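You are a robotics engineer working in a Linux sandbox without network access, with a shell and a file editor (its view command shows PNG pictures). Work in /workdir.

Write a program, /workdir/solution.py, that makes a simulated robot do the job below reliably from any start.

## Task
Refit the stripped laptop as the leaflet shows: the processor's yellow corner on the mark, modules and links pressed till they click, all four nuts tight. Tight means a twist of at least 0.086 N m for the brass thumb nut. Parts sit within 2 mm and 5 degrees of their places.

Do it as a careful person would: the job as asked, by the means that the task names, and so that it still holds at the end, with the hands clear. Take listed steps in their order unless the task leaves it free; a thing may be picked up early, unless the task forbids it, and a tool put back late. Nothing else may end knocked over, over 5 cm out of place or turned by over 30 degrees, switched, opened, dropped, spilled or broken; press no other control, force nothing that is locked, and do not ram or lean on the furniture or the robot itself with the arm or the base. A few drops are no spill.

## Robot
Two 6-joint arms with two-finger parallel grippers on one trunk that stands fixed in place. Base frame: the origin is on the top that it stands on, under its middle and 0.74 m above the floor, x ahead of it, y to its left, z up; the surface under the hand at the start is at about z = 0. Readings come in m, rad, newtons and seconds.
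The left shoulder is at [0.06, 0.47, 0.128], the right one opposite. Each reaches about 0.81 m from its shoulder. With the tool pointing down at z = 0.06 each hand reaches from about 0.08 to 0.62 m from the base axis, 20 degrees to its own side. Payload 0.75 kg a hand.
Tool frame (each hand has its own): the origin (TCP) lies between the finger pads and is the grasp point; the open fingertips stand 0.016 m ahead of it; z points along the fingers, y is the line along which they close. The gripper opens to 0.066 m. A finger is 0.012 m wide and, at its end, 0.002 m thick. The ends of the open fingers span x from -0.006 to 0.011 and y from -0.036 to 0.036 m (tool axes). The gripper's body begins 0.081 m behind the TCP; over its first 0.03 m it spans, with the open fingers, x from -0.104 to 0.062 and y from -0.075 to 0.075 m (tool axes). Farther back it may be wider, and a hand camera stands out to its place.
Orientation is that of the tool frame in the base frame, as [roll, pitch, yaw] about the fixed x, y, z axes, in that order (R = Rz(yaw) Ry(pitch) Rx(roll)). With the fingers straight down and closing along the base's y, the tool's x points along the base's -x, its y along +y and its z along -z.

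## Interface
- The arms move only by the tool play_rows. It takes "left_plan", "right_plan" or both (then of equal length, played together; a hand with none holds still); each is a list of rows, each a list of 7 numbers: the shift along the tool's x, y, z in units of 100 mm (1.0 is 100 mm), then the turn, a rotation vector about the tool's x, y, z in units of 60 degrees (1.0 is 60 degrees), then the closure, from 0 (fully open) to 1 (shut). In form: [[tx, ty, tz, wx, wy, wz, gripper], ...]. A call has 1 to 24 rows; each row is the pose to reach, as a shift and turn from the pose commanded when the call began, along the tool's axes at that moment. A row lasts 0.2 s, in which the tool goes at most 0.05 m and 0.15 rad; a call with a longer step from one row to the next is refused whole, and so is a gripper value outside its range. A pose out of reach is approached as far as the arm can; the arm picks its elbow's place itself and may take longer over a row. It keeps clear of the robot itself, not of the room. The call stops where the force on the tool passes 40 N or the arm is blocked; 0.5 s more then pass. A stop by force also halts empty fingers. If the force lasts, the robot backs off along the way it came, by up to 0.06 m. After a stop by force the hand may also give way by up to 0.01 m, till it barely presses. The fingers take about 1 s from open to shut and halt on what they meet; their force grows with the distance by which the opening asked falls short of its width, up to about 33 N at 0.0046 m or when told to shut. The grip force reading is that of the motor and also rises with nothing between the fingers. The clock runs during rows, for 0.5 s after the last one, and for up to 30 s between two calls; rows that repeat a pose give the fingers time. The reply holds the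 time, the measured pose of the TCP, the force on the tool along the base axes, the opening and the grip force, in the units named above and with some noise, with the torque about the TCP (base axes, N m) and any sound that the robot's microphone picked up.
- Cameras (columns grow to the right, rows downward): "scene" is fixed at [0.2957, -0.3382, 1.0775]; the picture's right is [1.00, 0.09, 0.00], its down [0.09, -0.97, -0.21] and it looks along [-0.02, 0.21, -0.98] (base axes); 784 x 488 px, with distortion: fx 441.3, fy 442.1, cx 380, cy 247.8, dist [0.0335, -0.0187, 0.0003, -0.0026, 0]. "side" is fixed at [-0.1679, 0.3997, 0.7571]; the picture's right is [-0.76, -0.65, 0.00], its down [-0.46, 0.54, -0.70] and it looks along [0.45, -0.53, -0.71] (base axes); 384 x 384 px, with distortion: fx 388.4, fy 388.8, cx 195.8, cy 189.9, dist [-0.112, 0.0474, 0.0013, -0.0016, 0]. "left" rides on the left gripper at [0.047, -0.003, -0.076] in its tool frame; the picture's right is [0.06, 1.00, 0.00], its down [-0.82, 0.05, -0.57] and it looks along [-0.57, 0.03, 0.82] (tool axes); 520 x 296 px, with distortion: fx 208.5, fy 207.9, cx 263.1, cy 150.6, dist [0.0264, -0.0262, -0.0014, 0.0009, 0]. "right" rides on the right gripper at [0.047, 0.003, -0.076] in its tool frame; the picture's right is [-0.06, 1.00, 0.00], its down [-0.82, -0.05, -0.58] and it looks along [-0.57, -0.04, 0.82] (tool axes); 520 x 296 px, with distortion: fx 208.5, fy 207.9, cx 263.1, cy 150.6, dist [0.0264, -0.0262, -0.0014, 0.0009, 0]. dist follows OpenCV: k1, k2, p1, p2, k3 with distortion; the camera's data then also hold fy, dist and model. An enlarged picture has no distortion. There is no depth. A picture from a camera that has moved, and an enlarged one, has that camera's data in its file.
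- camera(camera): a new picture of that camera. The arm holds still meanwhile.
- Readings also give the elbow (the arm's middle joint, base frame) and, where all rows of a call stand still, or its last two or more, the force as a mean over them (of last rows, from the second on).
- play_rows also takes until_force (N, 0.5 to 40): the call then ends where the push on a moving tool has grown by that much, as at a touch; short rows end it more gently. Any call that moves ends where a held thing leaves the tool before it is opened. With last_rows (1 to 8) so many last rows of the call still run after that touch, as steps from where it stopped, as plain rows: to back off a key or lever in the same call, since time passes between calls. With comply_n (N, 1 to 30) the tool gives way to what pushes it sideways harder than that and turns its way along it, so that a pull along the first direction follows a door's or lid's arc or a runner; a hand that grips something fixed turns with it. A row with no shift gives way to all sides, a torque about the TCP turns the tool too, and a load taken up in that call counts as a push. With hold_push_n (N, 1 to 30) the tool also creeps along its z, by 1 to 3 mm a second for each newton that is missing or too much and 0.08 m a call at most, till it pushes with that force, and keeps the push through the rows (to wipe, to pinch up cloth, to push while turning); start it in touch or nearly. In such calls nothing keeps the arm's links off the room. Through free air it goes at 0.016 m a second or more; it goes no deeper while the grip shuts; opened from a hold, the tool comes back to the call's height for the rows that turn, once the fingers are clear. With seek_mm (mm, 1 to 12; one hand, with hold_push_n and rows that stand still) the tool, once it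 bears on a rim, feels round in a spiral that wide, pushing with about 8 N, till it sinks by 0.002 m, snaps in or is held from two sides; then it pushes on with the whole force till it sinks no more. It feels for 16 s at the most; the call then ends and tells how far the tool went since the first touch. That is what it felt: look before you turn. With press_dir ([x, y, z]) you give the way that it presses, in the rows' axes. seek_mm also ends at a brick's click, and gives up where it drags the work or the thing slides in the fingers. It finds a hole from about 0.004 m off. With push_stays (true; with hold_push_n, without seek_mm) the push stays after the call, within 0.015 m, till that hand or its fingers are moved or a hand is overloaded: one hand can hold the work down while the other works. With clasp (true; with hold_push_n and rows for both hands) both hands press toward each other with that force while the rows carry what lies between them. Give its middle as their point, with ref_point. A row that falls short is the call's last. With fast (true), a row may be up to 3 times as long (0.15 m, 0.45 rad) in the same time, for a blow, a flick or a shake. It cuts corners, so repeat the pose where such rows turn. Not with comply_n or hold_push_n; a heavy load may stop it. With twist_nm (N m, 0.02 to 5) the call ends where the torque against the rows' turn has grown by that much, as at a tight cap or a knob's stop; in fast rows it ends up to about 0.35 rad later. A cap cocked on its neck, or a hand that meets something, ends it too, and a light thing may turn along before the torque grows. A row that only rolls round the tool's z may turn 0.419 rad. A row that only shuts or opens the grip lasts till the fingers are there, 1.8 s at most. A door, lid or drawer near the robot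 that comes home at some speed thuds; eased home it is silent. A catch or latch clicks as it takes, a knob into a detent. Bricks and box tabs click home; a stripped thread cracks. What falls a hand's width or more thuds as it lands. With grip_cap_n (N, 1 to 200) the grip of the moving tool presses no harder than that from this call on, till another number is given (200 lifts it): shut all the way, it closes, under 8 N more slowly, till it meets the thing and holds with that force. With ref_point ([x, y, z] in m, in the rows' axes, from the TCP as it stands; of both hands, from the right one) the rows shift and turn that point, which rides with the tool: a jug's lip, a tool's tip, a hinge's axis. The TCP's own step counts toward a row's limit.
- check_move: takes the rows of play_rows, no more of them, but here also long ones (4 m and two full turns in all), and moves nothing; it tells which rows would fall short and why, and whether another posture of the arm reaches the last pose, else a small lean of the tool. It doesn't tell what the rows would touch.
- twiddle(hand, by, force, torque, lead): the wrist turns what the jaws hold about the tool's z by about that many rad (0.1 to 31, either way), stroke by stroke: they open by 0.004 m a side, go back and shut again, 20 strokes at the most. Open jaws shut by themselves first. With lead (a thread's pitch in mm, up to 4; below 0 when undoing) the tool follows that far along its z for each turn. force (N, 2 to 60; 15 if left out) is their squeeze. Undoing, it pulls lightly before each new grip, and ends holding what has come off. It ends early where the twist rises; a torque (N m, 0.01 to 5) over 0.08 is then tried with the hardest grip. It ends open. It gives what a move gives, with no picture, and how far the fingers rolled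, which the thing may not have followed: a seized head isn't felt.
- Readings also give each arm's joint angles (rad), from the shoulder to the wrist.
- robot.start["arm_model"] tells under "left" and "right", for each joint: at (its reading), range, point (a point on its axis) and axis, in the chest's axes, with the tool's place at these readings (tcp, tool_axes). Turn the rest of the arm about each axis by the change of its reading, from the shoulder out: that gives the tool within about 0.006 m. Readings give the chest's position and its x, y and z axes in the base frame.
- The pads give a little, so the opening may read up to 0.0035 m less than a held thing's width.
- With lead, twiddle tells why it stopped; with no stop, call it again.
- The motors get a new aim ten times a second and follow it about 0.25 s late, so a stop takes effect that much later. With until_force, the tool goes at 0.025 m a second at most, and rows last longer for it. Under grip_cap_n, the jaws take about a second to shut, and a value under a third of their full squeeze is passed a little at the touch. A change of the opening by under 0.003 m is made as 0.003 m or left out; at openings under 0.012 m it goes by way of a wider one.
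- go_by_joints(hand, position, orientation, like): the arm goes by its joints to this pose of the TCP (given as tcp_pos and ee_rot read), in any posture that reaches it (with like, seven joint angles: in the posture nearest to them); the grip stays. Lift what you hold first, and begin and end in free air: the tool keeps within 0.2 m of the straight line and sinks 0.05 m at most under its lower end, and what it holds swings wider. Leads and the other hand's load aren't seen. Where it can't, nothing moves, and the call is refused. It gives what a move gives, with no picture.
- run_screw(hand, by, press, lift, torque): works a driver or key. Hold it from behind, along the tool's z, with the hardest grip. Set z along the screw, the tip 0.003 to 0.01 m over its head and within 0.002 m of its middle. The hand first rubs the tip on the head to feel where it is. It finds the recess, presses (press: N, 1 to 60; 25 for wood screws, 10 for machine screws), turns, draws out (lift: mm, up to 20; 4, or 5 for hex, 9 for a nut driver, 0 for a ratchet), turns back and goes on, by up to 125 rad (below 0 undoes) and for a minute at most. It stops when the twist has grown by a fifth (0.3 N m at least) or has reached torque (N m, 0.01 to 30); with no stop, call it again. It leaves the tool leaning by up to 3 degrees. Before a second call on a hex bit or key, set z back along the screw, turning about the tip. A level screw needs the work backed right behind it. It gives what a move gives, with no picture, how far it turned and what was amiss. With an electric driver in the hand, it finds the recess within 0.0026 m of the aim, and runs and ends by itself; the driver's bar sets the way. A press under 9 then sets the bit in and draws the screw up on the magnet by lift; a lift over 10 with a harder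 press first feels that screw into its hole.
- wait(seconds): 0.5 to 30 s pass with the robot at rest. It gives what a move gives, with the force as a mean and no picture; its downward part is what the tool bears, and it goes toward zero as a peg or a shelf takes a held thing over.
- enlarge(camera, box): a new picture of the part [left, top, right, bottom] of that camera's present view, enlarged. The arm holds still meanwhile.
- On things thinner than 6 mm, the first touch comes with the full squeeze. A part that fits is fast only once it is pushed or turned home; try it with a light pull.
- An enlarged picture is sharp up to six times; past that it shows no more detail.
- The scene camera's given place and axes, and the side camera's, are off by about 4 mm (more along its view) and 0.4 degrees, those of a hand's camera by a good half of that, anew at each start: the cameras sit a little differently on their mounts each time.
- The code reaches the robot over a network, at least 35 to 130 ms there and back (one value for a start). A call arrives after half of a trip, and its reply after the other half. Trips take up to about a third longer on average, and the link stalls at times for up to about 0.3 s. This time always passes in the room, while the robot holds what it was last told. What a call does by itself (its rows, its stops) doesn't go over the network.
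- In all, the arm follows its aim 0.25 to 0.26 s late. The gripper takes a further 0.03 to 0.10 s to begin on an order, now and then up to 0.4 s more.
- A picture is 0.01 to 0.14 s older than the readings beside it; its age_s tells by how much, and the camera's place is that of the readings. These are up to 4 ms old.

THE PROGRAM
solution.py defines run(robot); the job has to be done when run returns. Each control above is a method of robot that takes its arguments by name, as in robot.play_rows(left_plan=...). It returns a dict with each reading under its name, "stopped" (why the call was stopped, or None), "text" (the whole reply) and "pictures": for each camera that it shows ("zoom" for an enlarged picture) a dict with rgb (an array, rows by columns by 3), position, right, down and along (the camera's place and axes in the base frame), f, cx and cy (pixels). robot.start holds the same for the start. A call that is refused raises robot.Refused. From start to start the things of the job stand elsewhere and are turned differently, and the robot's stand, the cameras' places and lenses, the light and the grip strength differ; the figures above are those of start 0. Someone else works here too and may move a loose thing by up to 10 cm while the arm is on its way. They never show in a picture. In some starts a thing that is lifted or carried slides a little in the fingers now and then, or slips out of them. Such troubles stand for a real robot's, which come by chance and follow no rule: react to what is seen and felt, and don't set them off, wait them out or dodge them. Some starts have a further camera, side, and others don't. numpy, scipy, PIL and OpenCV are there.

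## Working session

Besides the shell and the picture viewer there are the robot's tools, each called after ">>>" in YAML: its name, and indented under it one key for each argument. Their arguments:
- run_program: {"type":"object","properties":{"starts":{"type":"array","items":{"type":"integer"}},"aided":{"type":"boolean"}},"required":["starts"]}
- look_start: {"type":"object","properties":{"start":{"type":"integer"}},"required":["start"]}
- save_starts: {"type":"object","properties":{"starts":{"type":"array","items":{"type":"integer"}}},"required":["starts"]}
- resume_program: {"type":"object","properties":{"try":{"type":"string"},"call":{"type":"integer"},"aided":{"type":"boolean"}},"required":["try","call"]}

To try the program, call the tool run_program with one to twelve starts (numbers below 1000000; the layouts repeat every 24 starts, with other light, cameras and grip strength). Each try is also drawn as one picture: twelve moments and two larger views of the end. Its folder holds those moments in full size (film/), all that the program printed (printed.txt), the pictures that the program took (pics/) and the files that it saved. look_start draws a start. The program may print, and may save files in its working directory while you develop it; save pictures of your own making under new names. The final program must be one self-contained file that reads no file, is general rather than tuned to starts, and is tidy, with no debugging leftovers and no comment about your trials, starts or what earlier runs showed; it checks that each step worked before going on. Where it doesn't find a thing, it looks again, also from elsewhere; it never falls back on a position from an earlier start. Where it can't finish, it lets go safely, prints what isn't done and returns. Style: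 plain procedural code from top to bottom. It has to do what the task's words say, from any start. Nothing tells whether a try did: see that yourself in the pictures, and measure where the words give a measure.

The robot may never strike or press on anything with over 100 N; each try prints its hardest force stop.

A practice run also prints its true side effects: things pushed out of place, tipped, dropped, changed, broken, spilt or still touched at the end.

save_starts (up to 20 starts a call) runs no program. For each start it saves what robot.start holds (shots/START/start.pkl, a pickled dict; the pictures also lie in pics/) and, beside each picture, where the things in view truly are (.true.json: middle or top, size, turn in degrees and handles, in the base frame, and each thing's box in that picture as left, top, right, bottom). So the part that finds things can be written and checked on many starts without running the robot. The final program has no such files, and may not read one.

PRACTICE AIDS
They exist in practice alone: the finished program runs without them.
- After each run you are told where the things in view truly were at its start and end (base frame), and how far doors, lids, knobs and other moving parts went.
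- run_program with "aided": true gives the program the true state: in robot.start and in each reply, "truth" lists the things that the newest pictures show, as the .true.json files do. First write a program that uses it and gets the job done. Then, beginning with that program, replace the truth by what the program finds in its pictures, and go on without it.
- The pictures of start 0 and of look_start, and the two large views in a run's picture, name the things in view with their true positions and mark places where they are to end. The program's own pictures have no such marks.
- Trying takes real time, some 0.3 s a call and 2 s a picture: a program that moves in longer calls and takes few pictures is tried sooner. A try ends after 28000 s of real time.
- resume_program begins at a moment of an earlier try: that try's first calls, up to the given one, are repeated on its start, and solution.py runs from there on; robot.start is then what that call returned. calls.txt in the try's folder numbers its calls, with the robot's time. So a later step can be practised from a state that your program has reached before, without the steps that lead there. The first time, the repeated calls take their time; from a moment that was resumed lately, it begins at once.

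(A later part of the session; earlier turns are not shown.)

View /tmp/a1.png

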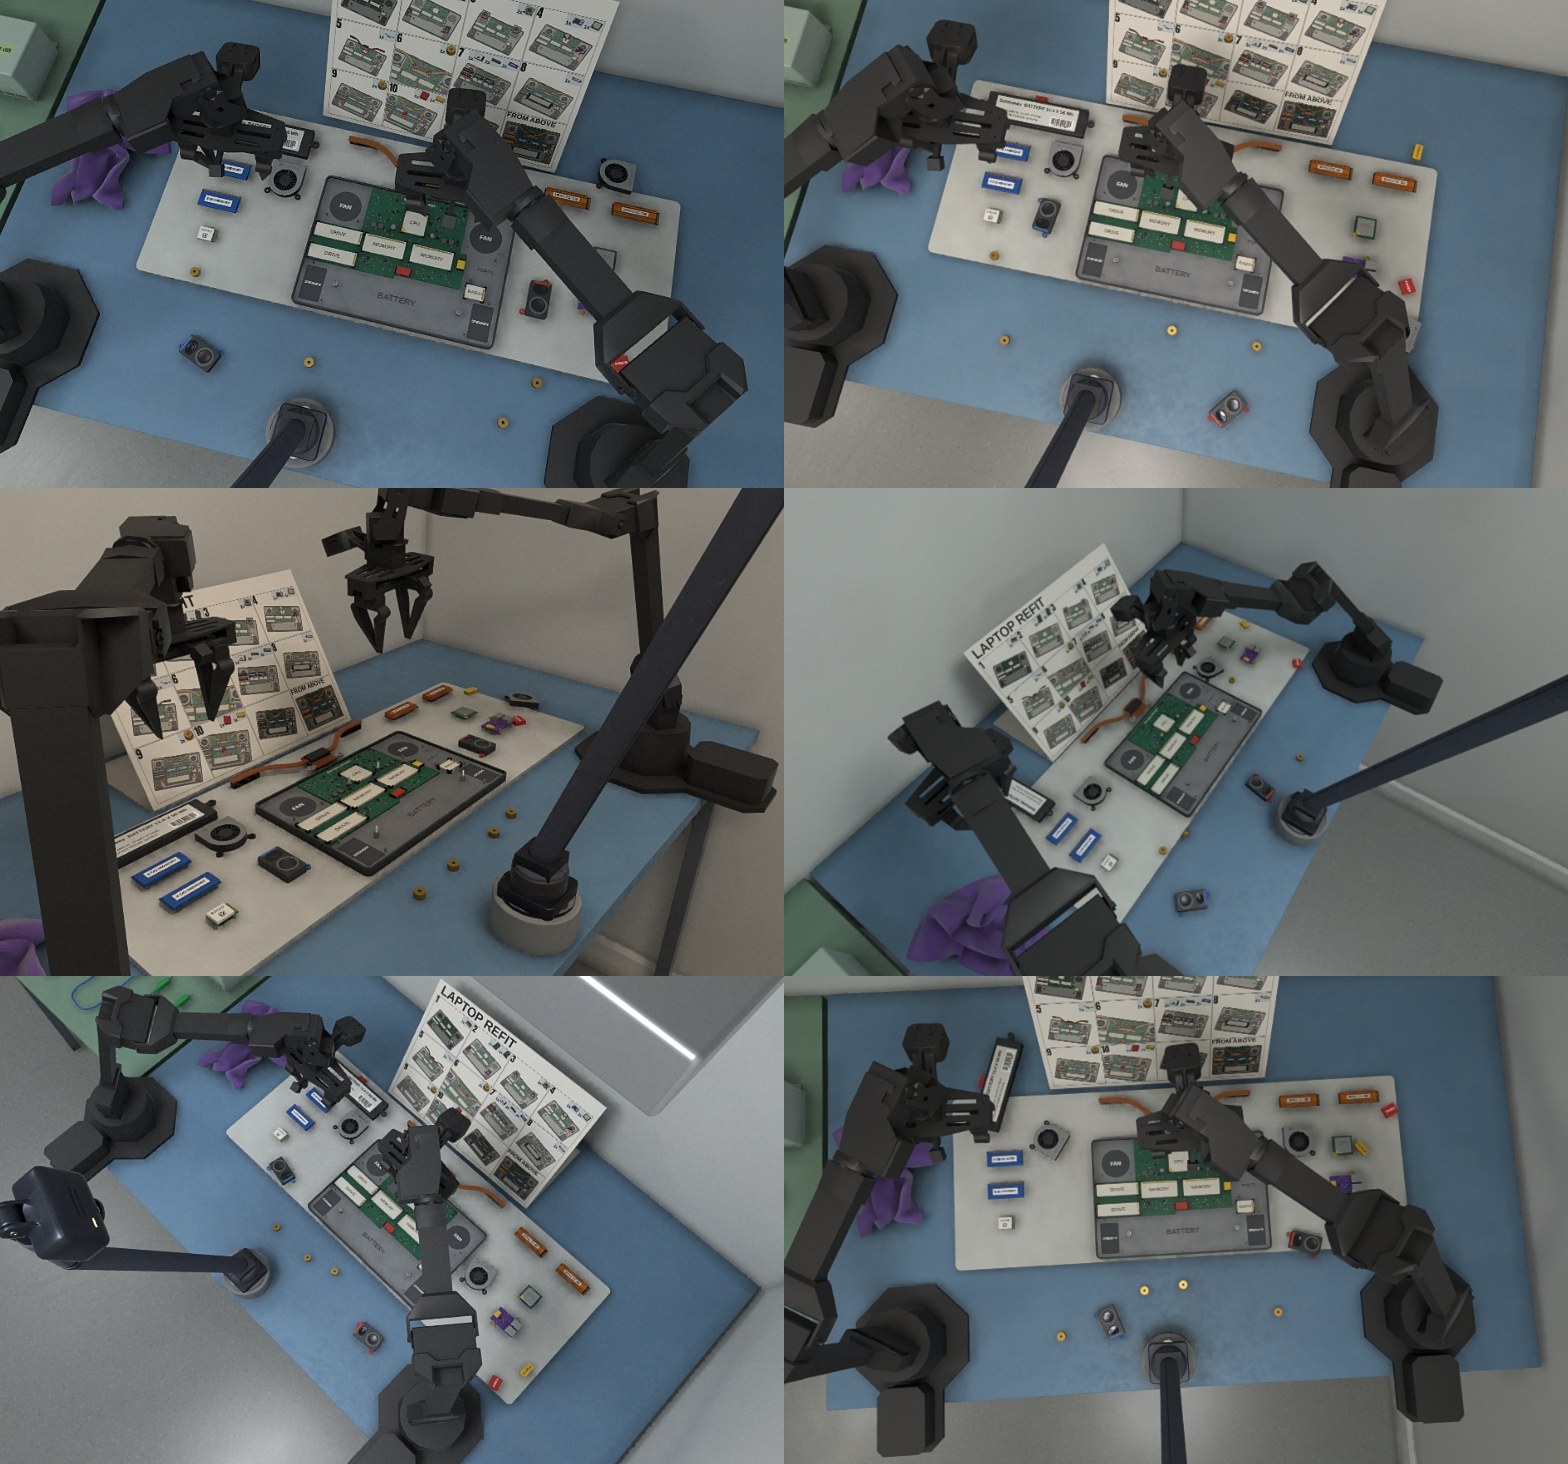

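View /tmp/a2.png

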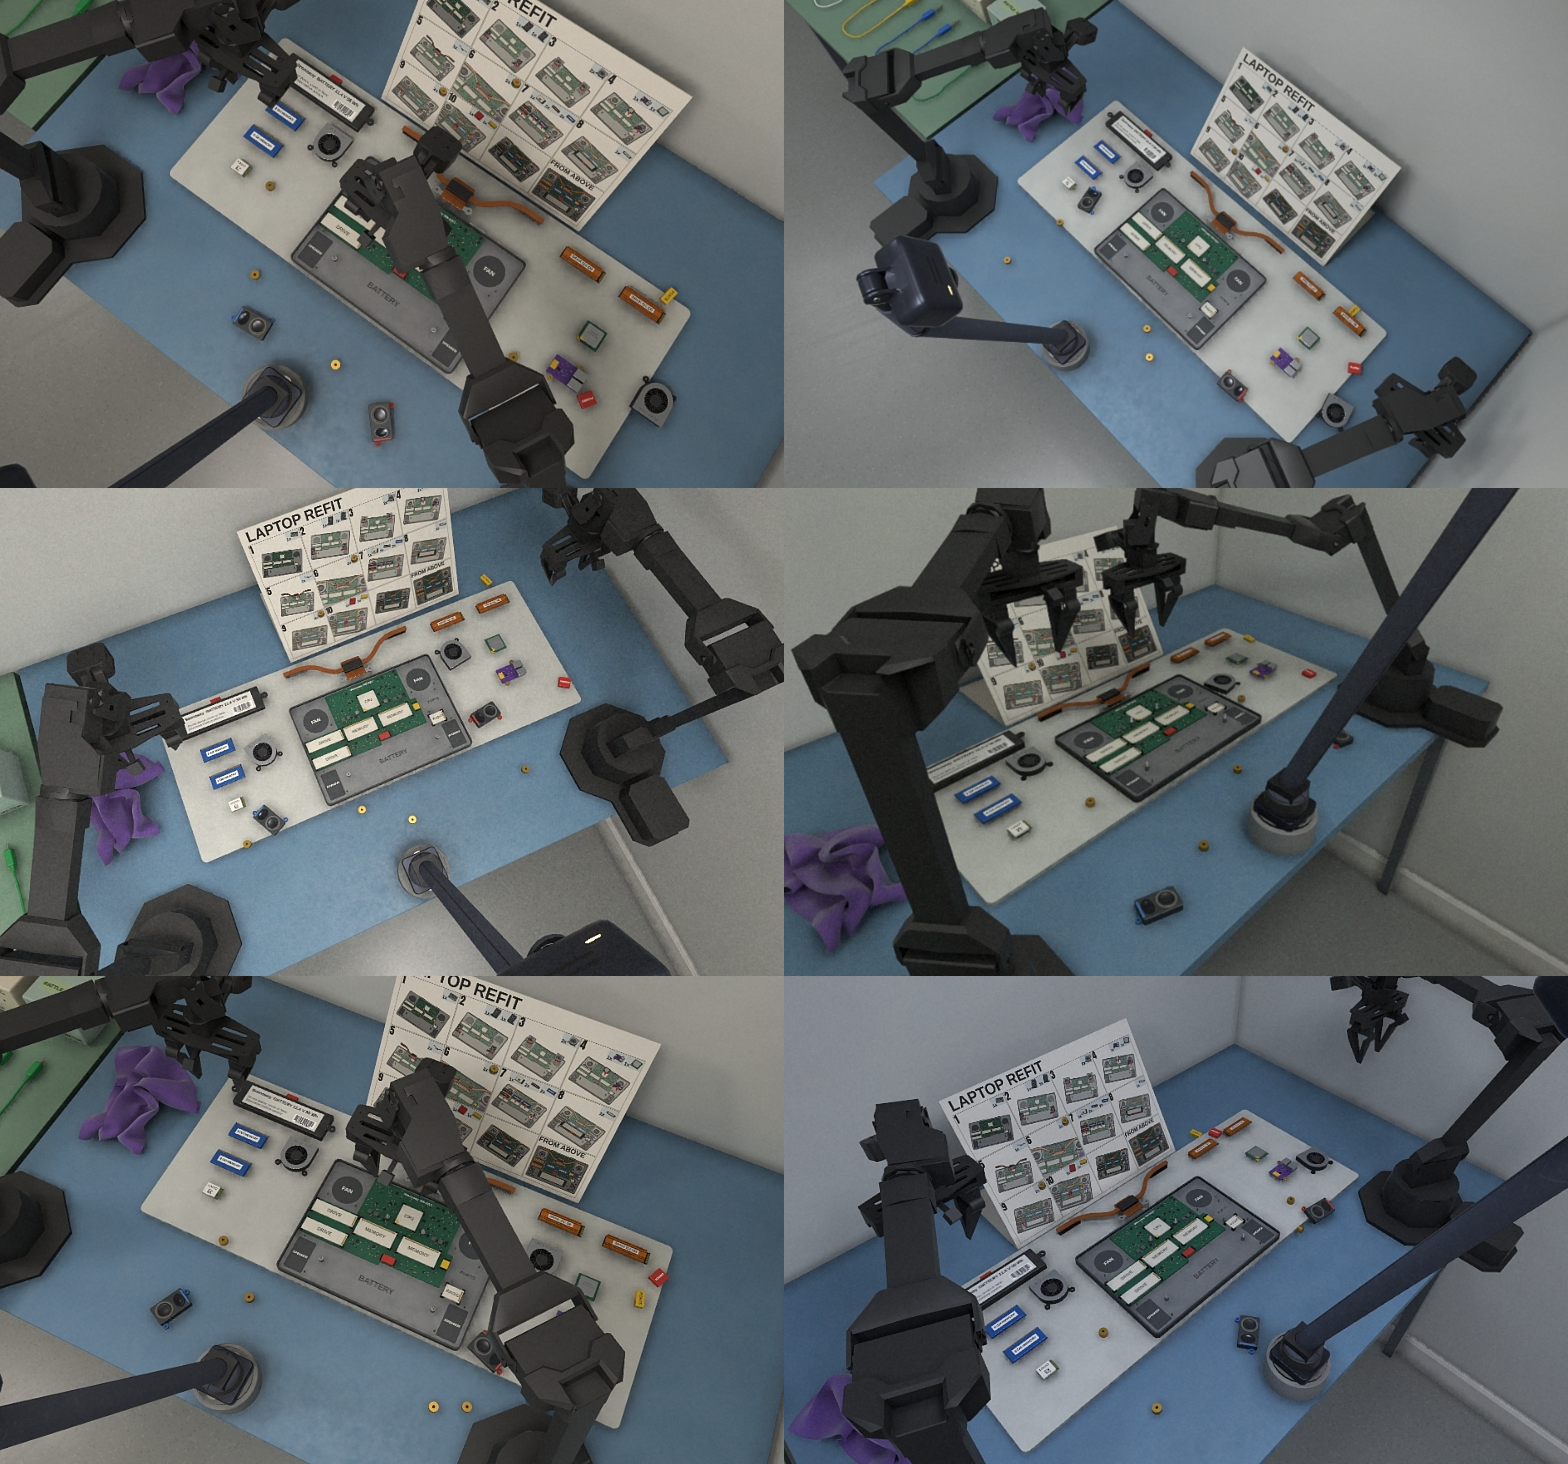

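View /tmp/a3.png

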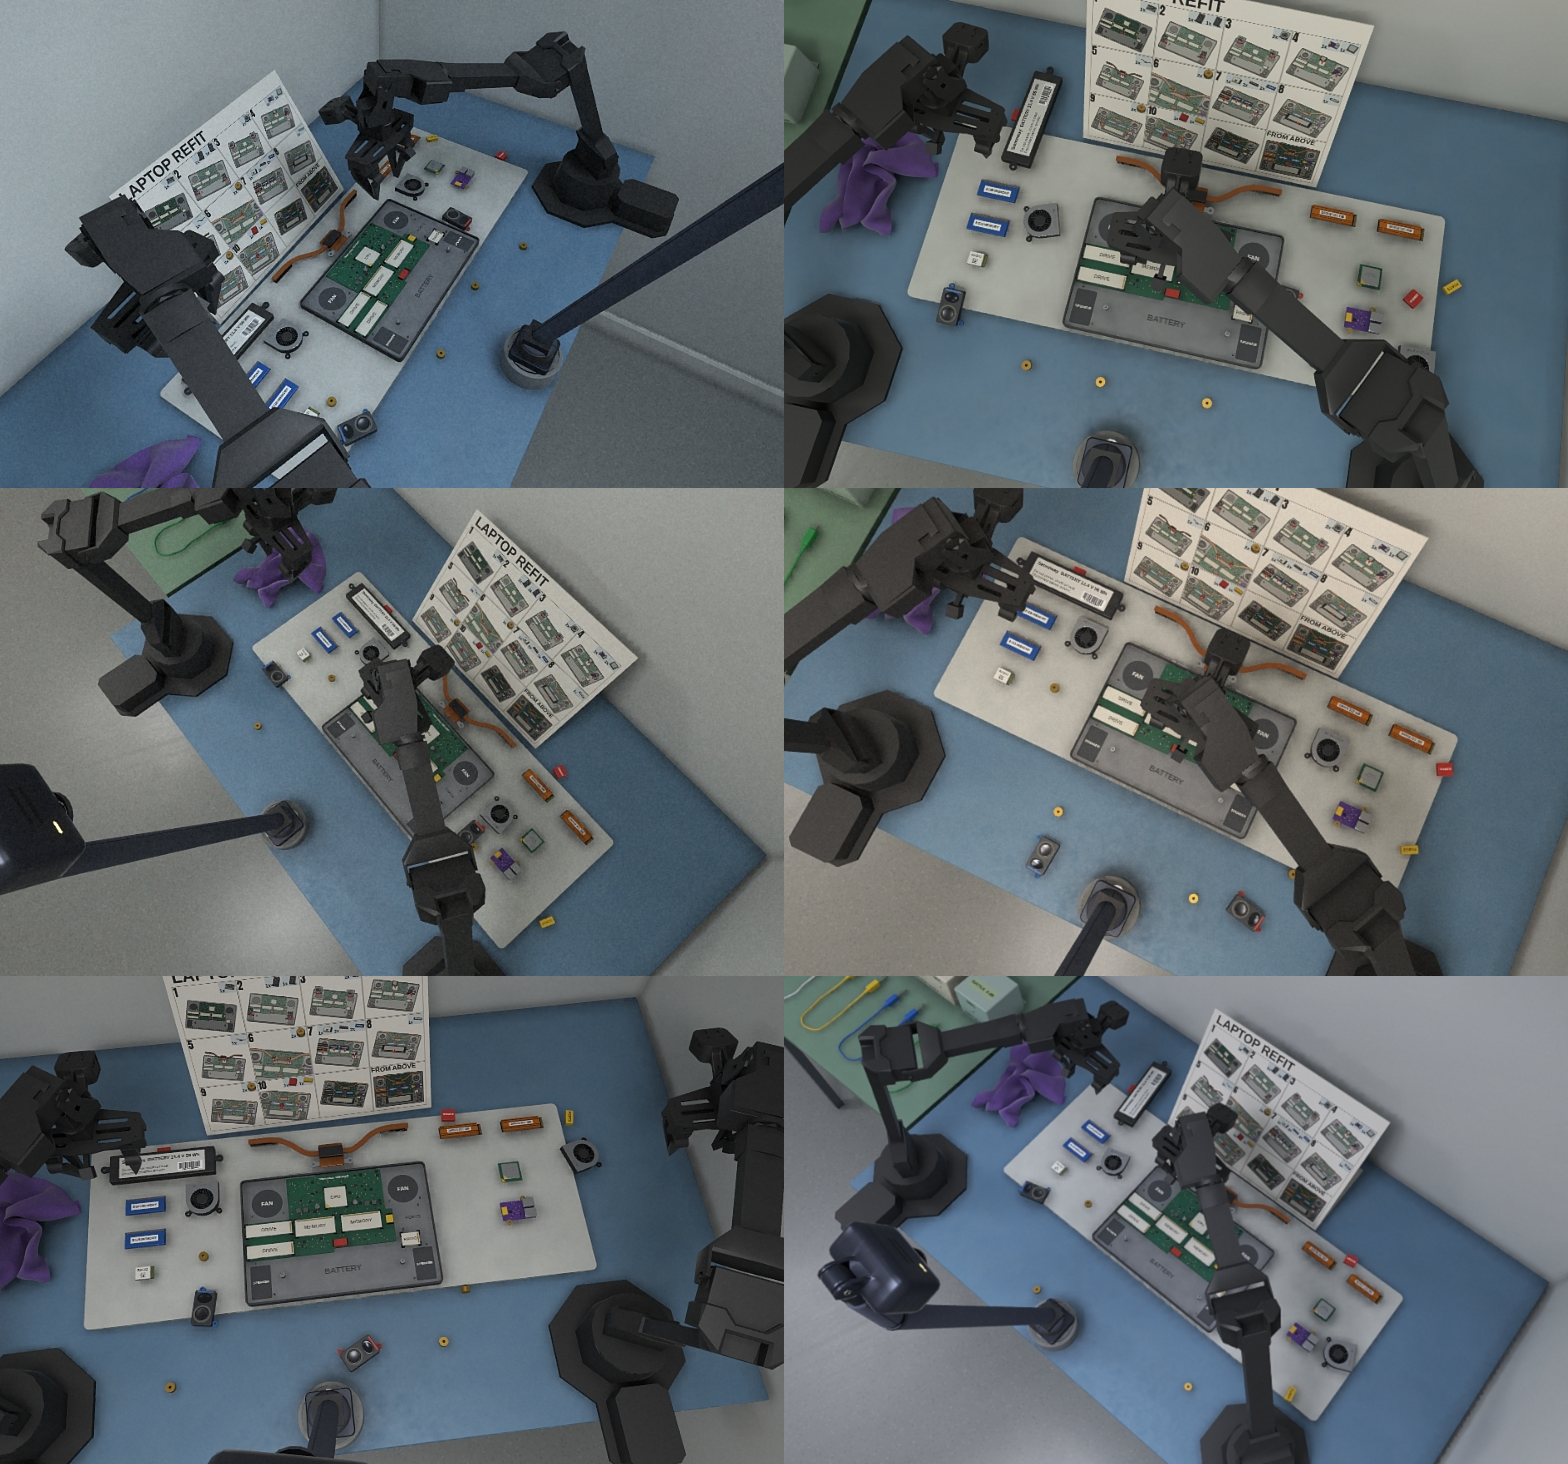

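```bash
cd /workdir; cat > tab.py <<'E'
import json,glob,collections,pickle
import numpy as np
D=collections.defaultdict(list)
for s in range(24):
    seen={}
    for f in glob.glob(f'shots/{s}/pics/*.true.json'):
        for t in json.load(open(f))['things']:
            seen[(t['name'],tuple(t['centre']))]=t
    for k,t in seen.items(): D[t['name']].append((s,t))
for n,L in D.items():
    print(n,len(L),L[0][1]['size'], set(k for s,t in L for k in t)-{'name','centre','size','yaw','tilt','foot_top_z','box'})
    print('  ','; '.join(f"{s}:{t['centre'][0]*1000:.0f},{t['centre'][1]*1000:.0f},{t['centre'][2]*1000:.0f},{t['yaw']:.0f}"+(f",T{t['tilt']}" if t['tilt'] else '') for s,t in L))
E
python3 tab.py
cat > solution.py <<'E'
import numpy as np
from PIL import Image
def run(robot):
    def z(name,cam,box):
        r=robot.enlarge(camera=cam,box=box)
        p=r['pictures']['zoom']
        print(name,p['rgb'].shape,{k:v for k,v in p.items() if k!='rgb'})
        Image.fromarray(p['rgb']).save(name+'.png')
    for j in range(2):
      for i in range(3):
        x=240+i*70; y=0+j*80
        z(f'leaf{j}{i}','scene',[x,y,x+100,y+100])
    z('lap','scene',[280,150,480,330])
    print(robot.start.get('truth'))
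E
```

```text
blower fan 48 [0.064, 0.059, 0.012] set()
   0:394,91,14,-90; 0:394,-373,14,-90; 1:394,191,14,-90; 1:396,-469,14,-78; 2:394,191,14,-90; 2:394,-273,14,-90; 3:394,191,14,-90; 3:213,-380,14,158; 4:394,191,14,-90; 4:394,-273,14,-90; 5:448,193,14,-146; 5:309,-489,11,175,T9; 6:394,141,14,-90; 6:539,-406,11,177,T8; 7:394,141,14,-90; 7:214,-487,14,166; 8:394,141,14,-90; 8:336,-543,11,40,T7; 9:394,191,14,-90; 9:373,-251,14,160; 10:394,91,14,-90; 10:339,-349,14,-76; 11:424,204,14,147; 11:394,-273,14,-90; 12:394,191,14,-90; 12:353,-492,11,92,T9; 13:394,191,14,-90; 13:301,-496,11,-76,T7; 14:352,205,14,-77; 14:398,-259,14,100; 15:394,191,14,-90; 15:337,-252,14,11; 16:394,91,14,-90; 16:395,-373,14,-90; 17:394,191,14,-90; 17:280,-433,14,-98; 18:394,191,14,-90; 18:394,-273,14,-90; 19:356,204,14,-160; 19:250,-448,14,-88; 20:394,191,14,-90; 20:365,-273,14,93; 21:394,241,14,-90; 21:394,-223,14,-90; 22:394,191,14,-90; 22:400,-493,11,18,T8; 23:358,155,14,-75; 23:325,-481,14,-155
blue marked speaker 24 [0.043, 0.067, 0.012] set()
   0:165,108,10,143,T10; 1:191,225,14,-165; 2:164,263,11,89,T8; 3:188,220,15,-31,T15; 4:154,281,10,98,T7; 5:293,177,14,-90; 6:85,193,6,-21; 7:285,153,14,83; 8:293,127,14,-90; 9:93,257,6,132; 10:207,120,14,169; 11:67,106,6,111; 12:73,111,6,6; 13:279,221,14,-73; 14:220,239,14,-63; 15:36,232,6,-19; 16:64,140,6,-116; 17:97,6,6,36; 18:198,263,14,-32; 19:187,305,15,-91,T15; 20:193,298,14,0; 21:20,143,6,86; 22:200,188,14,-99; 23:194,247,14,16
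red marked speaker 24 [0.043, 0.067, 0.012] set()
   0:266,-375,14,93; 1:228,-259,14,44; 2:189,-253,14,88; 3:159,-256,11,-82,T8; 4:20,-187,6,84; 5:238,-250,14,-64; 6:293,-309,14,-90; 7:21,-228,6,52; 8:293,-308,14,-90; 9:99,-31,6,80; 10:82,-268,6,7; 11:197,-264,14,-18; 12:67,-164,6,133; 13:194,-313,14,-176; 14:236,-256,14,9; 15:75,-269,6,-107; 16:213,-353,14,159; 17:184,-320,14,173,T20; 18:256,-241,14,85; 19:300,-230,14,84; 20:293,-258,14,-90; 21:89,-213,6,168; 22:99,-55,6,-151; 23:293,-308,14,-90
processor 24 [0.038, 0.038, 0.005] set()
   0:381,-456,17,-90; 1:381,-356,17,-90; 2:381,-356,17,-90; 3:381,-356,17,-90; 4:381,-356,17,-90; 5:381,-356,17,-90; 6:381,-406,17,-90; 7:381,-406,17,-90; 8:381,-406,17,-90; 9:381,-356,17,-90; 10:381,-456,17,-90; 11:381,-356,17,-90; 12:381,-356,17,-90; 13:381,-356,17,-90; 14:381,-356,17,-90; 15:381,-356,17,-90; 16:381,-456,17,-90; 17:381,-356,17,-90; 18:381,-356,17,-90; 19:381,-356,17,-90; 20:381,-356,17,-90; 21:381,-306,17,-90; 22:381,-356,17,-90; 23:381,-406,17,-90
copper heat sink 24 [0.292, 0.069, 0.019] set()
   0:464,-141,17,-90; 1:464,-41,17,-90; 2:464,-41,17,-90; 3:464,-41,17,-90; 4:464,-41,17,-90; 5:464,-41,17,-90; 6:464,-91,17,-90; 7:464,-91,17,-90; 8:464,-91,17,-90; 9:464,-41,17,-90; 10:464,-141,17,-90; 11:464,-41,17,-90; 12:464,-41,17,-90; 13:464,-41,17,-90; 14:464,-41,17,-90; 15:464,-41,17,-90; 16:464,-141,17,-90; 17:464,-41,17,-90; 18:464,-41,17,-90; 19:464,-41,17,-90; 20:464,-41,17,-90; 21:464,9,17,-90; 22:464,-41,17,-90; 23:464,-91,17,-90
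purple port board 24 [0.058, 0.052, 0.01] set()
   0:306,-455,20,-90; 1:306,-355,20,-90; 2:306,-355,20,-90; 3:306,-355,20,-90; 4:306,-355,20,-90; 5:306,-355,20,-90; 6:306,-405,20,-90; 7:306,-405,20,-90; 8:306,-405,20,-90; 9:306,-355,20,-90; 10:306,-455,20,-90; 11:306,-355,20,-90; 12:306,-355,20,-90; 13:306,-355,20,-90; 14:306,-355,20,-90; 15:306,-355,20,-90; 16:306,-455,20,-90; 17:306,-355,20,-90; 18:306,-355,20,-90; 19:306,-355,20,-90; 20:306,-355,20,-90; 21:306,-305,20,-90; 22:306,-355,20,-90; 23:306,-405,20,-90
flat battery 24 [0.215, 0.063, 0.013] set()
   0:537,234,13,-19,T4; 1:474,259,15,-90; 2:474,259,15,-90; 3:474,259,15,-90; 4:535,286,13,-173,T4; 5:542,301,13,-169,T4; 6:474,209,15,-90; 7:474,209,15,-90; 8:474,209,15,-90; 9:531,291,13,3,T4; 10:474,159,15,-90; 11:541,304,13,-16,T4; 12:474,259,15,-90; 13:474,259,15,-90; 14:474,259,15,-90; 15:474,259,15,-90; 16:474,159,15,-90; 17:474,259,15,-90; 18:474,259,15,-90; 19:539,274,13,-3,T4; 20:474,259,15,-90; 21:474,309,15,-90; 22:474,259,15,-90; 23:541,229,13,9,T4
memory module 48 [0.068, 0.03, 0.005] set()
   0:393,189,18,-90; 0:331,189,18,-90; 1:393,289,18,-90; 1:331,289,18,-90; 2:393,289,18,-90; 2:331,289,18,-90; 3:393,289,18,-90; 3:331,289,18,-90; 4:393,289,18,-90; 4:331,289,18,-90; 5:393,289,18,-90; 5:331,289,18,-90; 6:393,239,18,-90; 6:331,239,18,-90; 7:393,239,18,-90; 7:331,239,18,-90; 8:393,239,18,-90; 8:331,239,18,-90; 9:393,289,18,-90; 9:331,289,18,-90; 10:393,189,18,-90; 10:331,189,18,-90; 11:393,289,18,-90; 11:331,289,18,-90; 12:393,289,18,-90; 12:331,289,18,-90; 13:393,289,18,-90; 13:331,289,18,-90; 14:393,289,18,-90; 14:331,289,18,-90; 15:393,289,18,-90; 15:331,289,18,-90; 16:393,189,18,-90; 16:331,189,18,-90; 17:393,289,18,-90; 17:331,289,18,-90; 18:393,289,18,-90; 18:331,289,18,-90; 19:393,289,18,-90; 19:331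,289,18,-90; 20:393,289,18,-90; 20:331,289,18,-90; 21:393,339,18,-90; 21:331,339,18,-90; 22:393,289,18,-90; 22:331,289,18,-90; 23:393,239,18,-90; 23:331,239,18,-90
solid state drive 48 [0.078, 0.022, 0.008] set()
   0:473,-381,19,-90; 0:473,-496,19,-90; 1:473,-281,19,-90; 1:473,-396,19,-90; 2:473,-281,19,-90; 2:472,-396,19,-91; 3:473,-281,19,-90; 3:473,-396,19,-90; 4:473,-281,19,-90; 4:473,-396,19,-90; 5:473,-281,19,-90; 5:473,-396,19,-90; 6:473,-331,19,-90; 6:473,-446,19,-90; 7:473,-331,19,-90; 7:473,-446,19,-90; 8:473,-331,19,-90; 8:473,-446,19,-90; 9:473,-281,19,-90; 9:473,-396,19,-90; 10:473,-381,19,-90; 10:473,-496,19,-90; 11:473,-281,19,-90; 11:473,-396,19,-90; 12:473,-281,19,-90; 12:473,-396,19,-90; 13:473,-281,19,-90; 13:473,-396,19,-90; 14:473,-281,19,-90; 14:473,-396,19,-90; 15:473,-281,19,-90; 15:473,-396,19,-90; 16:473,-381,19,-90; 16:473,-496,19,-90; 17:473,-281,19,-90; 17:473,-396,19,-90; 18:473,-281,19,-90; 18:473,-396,19,-90; 19:473,-281,19,-90; 19:473,-396,19,-90; 20:473,-281,19,-90; 20:473,-396,19,-90; 21:473,-231,19,-90; 21:473,-346,19,-90; 22:473,-281,19,-90; 22:473,-396,19,-90; 23:473,-331,19,-90; 23:473,-446,19,-90
radio card 24 [0.03, 0.022, 0.005] set()
   0:269,189,18,-90; 1:269,289,18,-90; 2:269,289,18,-90; 3:269,289,18,-90; 4:269,289,18,-90; 5:269,289,18,-90; 6:269,239,18,-90; 7:269,239,18,-90; 8:269,239,18,-90; 9:269,289,18,-90; 10:269,189,18,-90; 11:269,289,18,-90; 12:269,289,18,-90; 13:269,289,18,-90; 14:269,289,18,-90; 15:269,289,18,-90; 16:269,189,18,-90; 17:269,289,18,-90; 18:269,289,18,-90; 19:269,289,18,-90; 20:269,289,18,-90; 21:269,339,18,-90; 22:269,289,18,-90; 23:269,239,18,-90
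yellow link 24 [0.028, 0.014, 0.008] set()
   0:192,-507,12,-85; 1:227,-416,12,119; 2:497,-418,12,68; 3:384,-293,12,-3; 4:314,-450,12,170; 5:214,-404,12,112; 6:424,-292,12,-96; 7:542,-481,4,175; 8:436,-509,12,81; 9:377,-450,12,-21; 10:262,-549,12,177; 11:374,-393,12,39; 12:513,-424,12,170; 13:499,-387,12,-4; 14:540,-415,4,18; 15:427,-458,12,-10; 16:400,-542,12,-169; 17:531,-317,4,11; 18:438,-450,12,49; 19:397,-495,4,133; 20:294,-491,4,-19; 21:298,-413,12,-62; 22:483,-490,4,167; 23:199,-452,12,9
red link 24 [0.022, 0.025, 0.008] set()
   0:315,-319,12,-92; 1:331,-448,12,-146; 2:223,-446,12,151; 3:500,-269,12,155; 4:418,-447,12,-155; 5:538,-466,4,132; 6:219,-454,12,-159; 7:293,-493,12,118; 8:290,-450,12,-117; 9:192,-399,12,36; 10:199,-520,12,104; 11:445,-454,12,-155; 12:291,-404,12,56; 13:401,-467,12,-146; 14:239,-453,12,-34; 15:230,-420,12,87; 16:450,-560,12,-116; 17:497,-345,12,103; 18:265,-489,4,174; 19:361,-432,12,-123; 20:537,-290,4,-17; 21:450,-417,12,-154; 22:511,-265,12,174; 23:509,-389,12,9
brass thumb nut 24 [0.015, 0.015, 0.009] set()
   0:90,49,5,67; 1:82,247,5,-156; 2:177,212,7,-92,T90; 3:120,176,5,-94; 4:202,175,13,-113; 5:70,150,5,121; 6:203,239,13,65; 7:63,167,5,123; 8:128,50,5,160; 9:178,153,7,89,T90; 10:114,-60,5,-16; 11:128,38,5,-133; 12:136,155,5,-19; 13:186,230,13,-104; 14:159,63,5,-5; 15:243,176,13,84; 16:130,39,5,-75; 17:262,181,13,-50; 18:140,68,5,-38; 19:118,164,5,107; 20:284,203,13,-55; 21:289,251,13,-65; 22:288,192,13,109; 23:33,84,5,57
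```

>>> run_program:
  starts: [14]
  aided: true

```text
start 14: the program ran to its end; ended at 2 s after 7 calls; force stops 0; side effects: none; picture: runs/003_start14/film.png
truly, at the start (base frame, m): blower fan middle [0.352, 0.205, 0.014], turned -77.0 degrees; blue marked speaker middle [0.22, 0.239, 0.014], turned -63.0 degrees; blower fan middle [0.398, -0.259, 0.014], turned 100.0 degrees; red marked speaker middle [0.236, -0.256, 0.014], turned 9.0 degrees; processor middle [0.381, -0.356, 0.017], turned -90.0 degrees; copper heat sink middle [0.464, -0.041, 0.017], turned -90.0 degrees; purple port board middle [0.306, -0.355, 0.02], turned -90.0 degrees; flat battery middle [0.474, 0.259, 0.015], turned -90.0 degrees; memory module middle [0.393, 0.289, 0.018], turned -90.0 degrees; solid state drive middle [0.473, -0.281, 0.019], turned -90.0 degrees; memory module middle [0.331, 0.289, 0.018], turned -90.0 degrees; solid state drive middle [0.473, -0.396, 0.019], turned -90.0 degrees; radio card middle [0.269, 0.289, 0.018], turned -90.0 degrees; yellow link middle [0.54, -0.415, 0.004], turned 18.0 degrees; red link middle [0.239, -0.453, 0.012], turned -34.0 degrees; brass thumb nut middle [0.159, 0.063, 0.005], turned -5.0 degrees
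truly, at the end (base frame, m): blower fan middle [0.352, 0.205, 0.014], turned -77.0 degrees; blue marked speaker middle [0.22, 0.239, 0.014], turned -63.0 degrees; blower fan middle [0.398, -0.259, 0.014], turned 100.0 degrees; red marked speaker middle [0.236, -0.256, 0.014], turned 9.0 degrees; processor middle [0.381, -0.356, 0.017], turned -90.0 degrees; copper heat sink middle [0.464, -0.041, 0.017], turned -90.0 degrees; purple port board middle [0.306, -0.355, 0.02], turned -90.0 degrees; flat battery middle [0.474, 0.259, 0.015], turned -90.0 degrees; memory module middle [0.393, 0.289, 0.018], turned -90.0 degrees; solid state drive middle [0.473, -0.281, 0.019], turned -90.0 degrees; memory module middle [0.331, 0.289, 0.018], turned -90.0 degrees; solid state drive middle [0.473, -0.396, 0.019], turned -90.0 degrees; radio card middle [0.269, 0.289, 0.018], turned -90.0 degrees; yellow link middle [0.54, -0.415, 0.004], turned 18.0 degrees; red link middle [0.239, -0.453, 0.012], turned -34.0 degrees; brass thumb nut middle [0.159, 0.063, 0.005], turned -5.0 degrees
3971, -0.9178,  0.    ]), 'down': array([-0.8791,  0.3804, -0.2872]), 'along': array([ 0.2636, -0.1141, -0.9579]), 'f': 1410.7, 'cx': 391.4, 'cy': 265.3, 'age_s': 0.098}
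[{'name': 'blower fan', 'centre': [0.352, 0.205, 0.014], 'size': [0.064, 0.059, 0.012], 'yaw': -77.0, 'tilt': 0, 'foot_top_z': [0.008, 0.02]}, {'name': 'blue marked speaker', 'centre': [0.22, 0.239, 0.014], 'size': [0.043, 0.067, 0.012], 'yaw': -63.0, 'tilt': 0, 'foot_top_z': [0.008, 0.02]}, {'name': 'blower fan', 'centre': [0.398, -0.259, 0.014], 'size': [0.064, 0.059, 0.012], 'yaw': 100.0, 'tilt': 0, 'foot_top_z': [0.008, 0.02]}, {'name': 'red marked speaker', 'centre': [0.236, -0.256, 0.014], 'size': [0.043, 0.067, 0.012], 'yaw': 9.0, 'tilt': 0, 'foot_top_z': [0.008, 0.02]}, {'name': 'processor', 'centre': [0.381, -0.356, 0.017], 'size': [0.038, 0.038, 0.005], 'yaw': -90.0, 'tilt': 0, 'foot_top_z': [0.015, 0.02]}, {'name': 'copper heat sink', 'centre': [0.464, -0.041, 0.017], 'size': [0.292, 0.069, 0.019], 'yaw': -90.0, 'tilt': 0, 'foot_top_z': [0.008, 0.027]}, {'name': 'purple port board', 'centre': [0.306, -0.355, 0.02], 'size': [0.058, 0.052, 0.01], 'yaw': -90.0, 'tilt': 0, 'foot_top_z': [0.015, 0.025]}, {'name': 'flat battery', 'centre': [0.474, 0.259, 0.015], 'size': [0.215, 0.063, 0.013], 'yaw': -90.0, 'tilt': 0, 'foot_top_z': [0.008, 0.021]}, {'name': 'memory module', 'centre': [0.393, 0.289, 0.018], 'size': [0.068, 0.03, 0.005], 'yaw': -90.0, 'tilt': 0, 'foot_top_z': [0.015, 0.02]}, {'name': 'solid state drive', 'centre': [0.473, -0.281, 0.019], 'size': [0.078, 0.022, 0.008], 'yaw': -90.0, 'tilt': 0, 'foot_top_z': [0.015, 0.023]}, {'name': 'memory module', 'centre': [0.331, 0.289, 0.018], 'size': [0.068, 0.03, 0.005], 'yaw': -90.0, 'tilt': 0, 'foot_top_z': [0.015, 0.02]}, {'name': 'solid state drive', 'centre': [0.473, -0.396, 0.019], 'size': [0.078, 0.022, 0.008], 'yaw': -90.0, 'tilt': 0, 'foot_top_z': [0.015, 0.023]}, {'name': 'radio card', 'centre': [0.269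, 0.289, 0.018], 'size': [0.03, 0.022, 0.005], 'yaw': -90.0, 'tilt': 0, 'foot_top_z': [0.015, 0.02]}, {'name': 'yellow link', 'centre': [0.54, -0.415, 0.004], 'size': [0.028, 0.014, 0.008], 'yaw': 18.0, 'tilt': 0, 'foot_top_z': [0.0, 0.008]}, {'name': 'red link', 'centre': [0.239, -0.453, 0.012], 'size': [0.022, 0.025, 0.008], 'yaw': -34.0, 'tilt': 0, 'foot_top_z': [0.008, 0.016]}, {'name': 'brass thumb nut', 'centre': [0.159, 0.063, 0.005], 'size': [0.015, 0.015, 0.009], 'yaw': -5.0, 'tilt': 0, 'foot_top_z': [0.0, 0.009]}]
```

```bash
cd /workdir; ls -R runs/003_start14 | head -50; cat runs/003_start14/calls.txt; head -c 1500 runs/003_start14/printed.txt
```

```text
runs/003_start14:
calls.txt
film
film.png
lap.png
leaf00.png
leaf01.png
leaf02.png
leaf10.png
leaf11.png
leaf12.png
pics
printed.txt
solution.py

runs/003_start14/film:
00_0s.png
01_0s.png
02_0s.png
03_0s.png
04_0s.png
05_0s.png
06_2s.png
07_2s.png
08_2s.png
09_2s.png
10_2s.png
11_2s.png

runs/003_start14/pics:
000_left.json
000_left.png
000_right.json
000_right.png
000_scene.json
000_scene.png
000_side.json
000_side.png
001_zoom.json
001_zoom.png
002_zoom.json
002_zoom.png
003_zoom.json
003_zoom.png
004_zoom.json
004_zoom.png
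005_zoom.json
005_zoom.png
006_zoom.json
006_zoom.png
1 0.1 s enlarge
2 0.4 s enlarge
3 0.7 s enlarge
4 1.1 s enlarge
5 1.4 s enlarge
6 1.7 s enlarge
7 2.0 s enlarge
leaf00 (488, 784, 3) {'position': array([-0.004 ,  0.1032,  1.0663]), 'right': array([-0.3971, -0.9178,  0.    ]), 'down': array([-0.8791,  0.3804, -0.2872]), 'along': array([ 0.2636, -0.1141, -0.9579]), 'f': 2559.2, 'cx': 832.3, 'cy': 1212.3, 'age_s': 0.092}
leaf01 (488, 784, 3) {'position': array([-0.004 ,  0.1032,  1.0663]), 'right': array([-0.3971, -0.9178,  0.    ]), 'down': array([-0.8791,  0.3804, -0.2872]), 'along': array([ 0.2636, -0.1141, -0.9579]), 'f': 2563.4, 'cx': 489.7, 'cy': 1215.2, 'age_s': 0.113}
leaf02 (488, 784, 3) {'position': array([-0.004 ,  0.1032,  1.0663]), 'right': array([-0.3971, -0.9178,  0.    ]), 'down': array([-0.8791,  0.3804, -0.2872]), 'along': array([ 0.2636, -0.1141, -0.9579]), 'f': 2565.6, 'cx': 144.7, 'cy': 1216.5, 'age_s': 0.09}
leaf10 (488, 784, 3) {'position': array([-0.004 ,  0.1032,  1.0663]), 'right': array([-0.3971, -0.9178,  0.    ]), 'down': array([-0.8791,  0.3804, -0.2872]), 'along': array([ 0.2636, -0.1141, -0.9579]), 'f': 2544.2, 'cx': 831.1, 'cy': 818.9, 'age_s': 0.107}
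leaf11 (488, 784, 3) {'position': array([-0.004 ,  0.1032,  1.0663]), 'right': array([-0.3971, -0.9178,  0.    ]), 'down': array([-0.8791,  0.3804, -0.2872]), 'along': array([ 0.2636, -0.1141, -0.9579]), 'f': 2546.4, 'cx': 489.3, 'cy': 820.0, 'age_s': 0.104}
leaf12 (488, 784, 3) {'position': array([-0.004 ,  0.1032,  1.0663]), 'right': array([-0.3971, -0.9178,  0.    ]), 'down': array([-0.8791,  0.3804, -0.2872]), 'along': array([ 0.2636, -0.1141, -0.9579]),
```

View /workdir/runs/003_start14/leaf01.png

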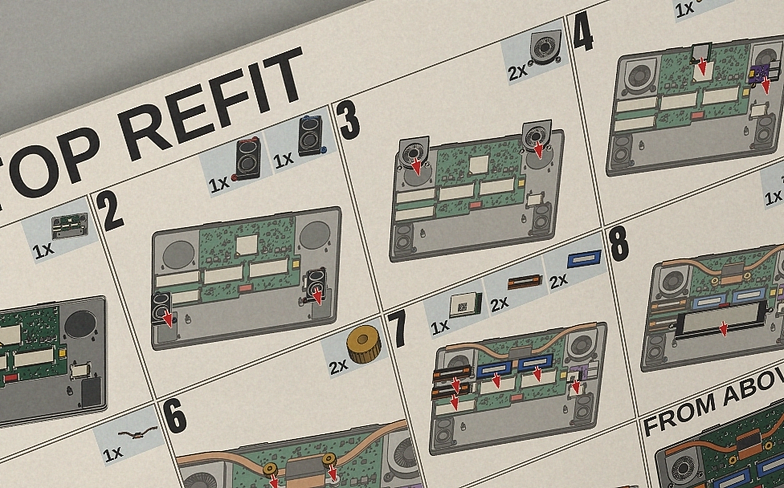

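View /workdir/runs/003_start14/lap.png

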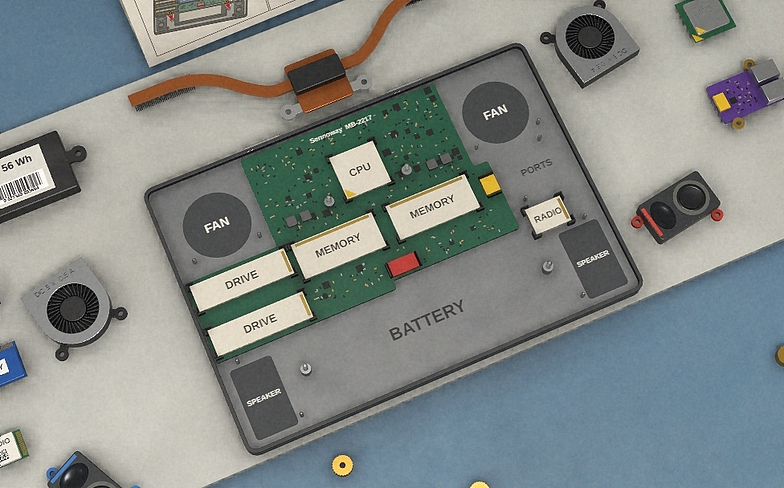

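```bash
cd /workdir; mkdir -p dev; cat > dev/lib0.py <<'E'
import numpy as np, pickle
from PIL import Image
from scipy.spatial.transform import Rotation as Rot
np.set_printoptions(precision=4,suppress=True,linewidth=160)
S={}
def rd(r,h):
    return np.array(r[h+'_tcp_pos'],float),Rot.from_euler('xyz',r[h+'_ee_rot']).as_matrix()
def init(robot):
    S['r']=robot.start; S['robot']=robot
    for h in('left','right'):
        S[h]=list(rd(robot.start,h)); S[h+'g']=0.0
def down(yaw,pitch=0):
    # yaw: direction (deg) of the tool's -x in the base; pitch: lean of the fingers toward that direction
    return Rot.from_euler('z',yaw,degrees=True).as_matrix()@Rot.from_euler('y',-pitch,degrees=True).as_matrix()@np.diag([-1.,1,-1])
def move(h,p,R,g=None,step=0.04,hold=1,**kw):
    if g is None: g=S[h+'g']
    S[h+'g']=g
    p=np.array(p,float)
    p0,R0=S[h]
    d=R0.T@(p-p0); w=Rot.from_matrix(R0.T@R).as_rotvec()
    n=int(max(1,np.ceil(np.linalg.norm(d)/step),np.ceil(np.linalg.norm(w)/0.13)))
    if n+hold>24:
        move(h,(p0+p)/2,R0@Rot.from_rotvec(w/2).as_matrix(),g,step,0); return move(h,p,R,g,step,hold,**kw)
    rows=[[*(d*min(1,(i+1)/n)*10),*(w*min(1,(i+1)/n)/(np.pi/3)),g] for i in range(n+hold)]
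    r=S['robot'].play_rows(**{h+'_plan':[[float(x) for x in q] for q in rows]},**kw)
    S['r']=r; S[h]=[p,R]
    pm,Rm=rd(r,h)
    print(h,'t',r['time'],'cmd',p,'err mm',(pm-p)*1000,'rot',np.degrees(Rot.from_matrix(Rm@R.T).as_rotvec()).round(2),'F',r[h+'_force'],'open',r[h+'_opening'],r['stopped'],list(r.get('pictures',{})))
    return r
def save(name,r,key):
    p=r['pictures'][key]
    Image.fromarray(p['rgb']).save(name+'.png')
    d={k:v for k,v in r.items() if k!='pictures'}; d['pic']={k:v for k,v in p.items() if k!='rgb'}
    pickle.dump(d,open(name+'.pkl','wb'))
def cam(name,c):
    r=S['robot'].camera(camera=c); save(name,r,c); return r
def zoom(name,c,box):
    r=S['robot'].enlarge(camera=c,box=[int(b) for b in box]); save(name,r,'zoom'); return r
E
cat > mk.sh <<'E'
#!/bin/bash
cat "$@" > /workdir/solution.py
E
chmod +x mk.sh
cat > dev/e1.py <<'E'
def run(robot):
    init(robot)
    p,R=S['right']
    r=move('right',[0.35,-0.3,0.25],down(0))
    print(r['text'])
    r=move('right',[0.40,-0.05,0.22],down(0,20))
    cam('a','right')
    for j in range(3):
        for i in range(3):
            zoom(f'z{j}{i}','right',[90+i*110,0+j*70,90+i*110+125,j*70+75])
E
./mk.sh dev/lib0.py dev/e1.py
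```

```text
(no output)
```

>>> run_program:
  starts: [14]
  aided: true

```text
start 14: the program ran to its end; ended at 7 s after 12 calls; force stops 0; side effects: none; picture: runs/004_start14/film.png
truly, at the start (base frame, m): blower fan middle [0.352, 0.205, 0.014], turned -77.0 degrees; blue marked speaker middle [0.22, 0.239, 0.014], turned -63.0 degrees; blower fan middle [0.398, -0.259, 0.014], turned 100.0 degrees; red marked speaker middle [0.236, -0.256, 0.014], turned 9.0 degrees; processor middle [0.381, -0.356, 0.017], turned -90.0 degrees; copper heat sink middle [0.464, -0.041, 0.017], turned -90.0 degrees; purple port board middle [0.306, -0.355, 0.02], turned -90.0 degrees; flat battery middle [0.474, 0.259, 0.015], turned -90.0 degrees; memory module middle [0.393, 0.289, 0.018], turned -90.0 degrees; solid state drive middle [0.473, -0.281, 0.019], turned -90.0 degrees; memory module middle [0.331, 0.289, 0.018], turned -90.0 degrees; solid state drive middle [0.473, -0.396, 0.019], turned -90.0 degrees; radio card middle [0.269, 0.289, 0.018], turned -90.0 degrees; yellow link middle [0.54, -0.415, 0.004], turned 18.0 degrees; red link middle [0.239, -0.453, 0.012], turned -34.0 degrees; brass thumb nut middle [0.159, 0.063, 0.005], turned -5.0 degrees
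truly, at the end (base frame, m): blower fan middle [0.352, 0.205, 0.014], turned -77.0 degrees; blue marked speaker middle [0.22, 0.239, 0.014], turned -63.0 degrees; blower fan middle [0.398, -0.259, 0.014], turned 100.0 degrees; red marked speaker middle [0.236, -0.256, 0.014], turned 9.0 degrees; processor middle [0.381, -0.356, 0.017], turned -90.0 degrees; copper heat sink middle [0.464, -0.041, 0.017], turned -90.0 degrees; purple port board middle [0.306, -0.355, 0.02], turned -90.0 degrees; flat battery middle [0.474, 0.259, 0.015], turned -90.0 degrees; memory module middle [0.393, 0.289, 0.018], turned -90.0 degrees; solid state drive middle [0.473, -0.281, 0.019], turned -90.0 degrees; memory module middle [0.331, 0.289, 0.018], turned -90.0 degrees; solid state drive middle [0.473, -0.396, 0.019], turned -90.0 degrees; radio card middle [0.269, 0.289, 0.018], turned -90.0 degrees; yellow link middle [0.54, -0.415, 0.004], turned 18.0 degrees; brass thumb nut middle [0.159, 0.063, 0.005], turned -5.0 degrees; brass thumb nut middle [0.187, 0.297, 0.013], turned -64.0 degrees
right t 1.8 cmd [ 0.35 -0.3   0.25] err mm [-0.6 -1.3 -3. ] rot [-0.38 -0.    0.09] F [-2.6, -1.6, -3.3] open 0.066 None []
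time: 1.8
left_tcp_pos: [0.3085, 0.3234, 0.3364]
left_ee_rot: [3.133, -0.01, -3.141]
left_force: [1.8, -0.2, 1.7]
left_moment: [0.03, 0.09, -0.01]
left_opening: 0.066
left_finger_force: 0.0
left_joint angles: [0.534, -0.166, 0.0, 1.388, -0.002, 1.934, 0.532]
left_elbow: [0.0679, 0.4651, 0.4341]
right_tcp_pos: [0.3494, -0.3013, 0.247]
right_ee_rot: [-3.135, 0.0, -3.14]
right_force: [-2.6, -1.6, -3.3]
right_moment: [0.1, -0.07, 0.01]
right_opening: 0.066
right_finger_force: 0.0
right_joint angles: [0.532, -0.077, 0.0, 1.597, -0.007, 1.625, 0.529]
right_elbow: [0.0913, -0.4522, 0.432]
right joints allow a turn about the tool's z of: [2.443, -3.491]
chest position: [-0.0, 0.0001, 0.1281]
chest axes: [[1.0, 0.0, 0.0], [0.0, 1.0, 0.0], [0.0, 0.0, 1.0]]
right t 4.1 cmd [ 0.4  -0.05  0.22] err mm [-2.2 -1.  -4.8] rot [-1.11 -0.12  0.09] F [-3.9, -7.6, -2.7] open 0.066 None []
```

View /workdir/runs/004_start14/a.png

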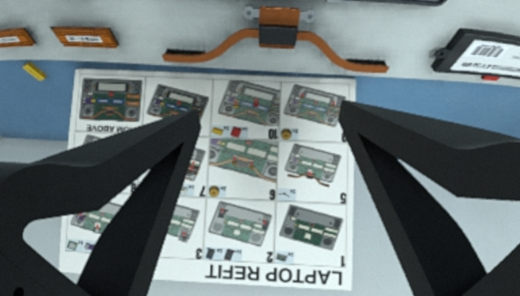

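```bash
cd /workdir; cat > dev/e1.py <<'E'
def run(robot):
    init(robot)
    p,R=S['right']
    r=move('right',[0.35,-0.3,0.25],down(0))
    r=move('right',[0.44,-0.05,0.27],down(0,45))
    cam('a','right')
    for j in range(2):
        for i in range(3):
            zoom(f'z{j}{i}','right',[80+i*95,0+j*60,80+i*95+115,j*60+65])
E
./mk.sh dev/lib0.py dev/e1.py
```

```text
(no output)
```

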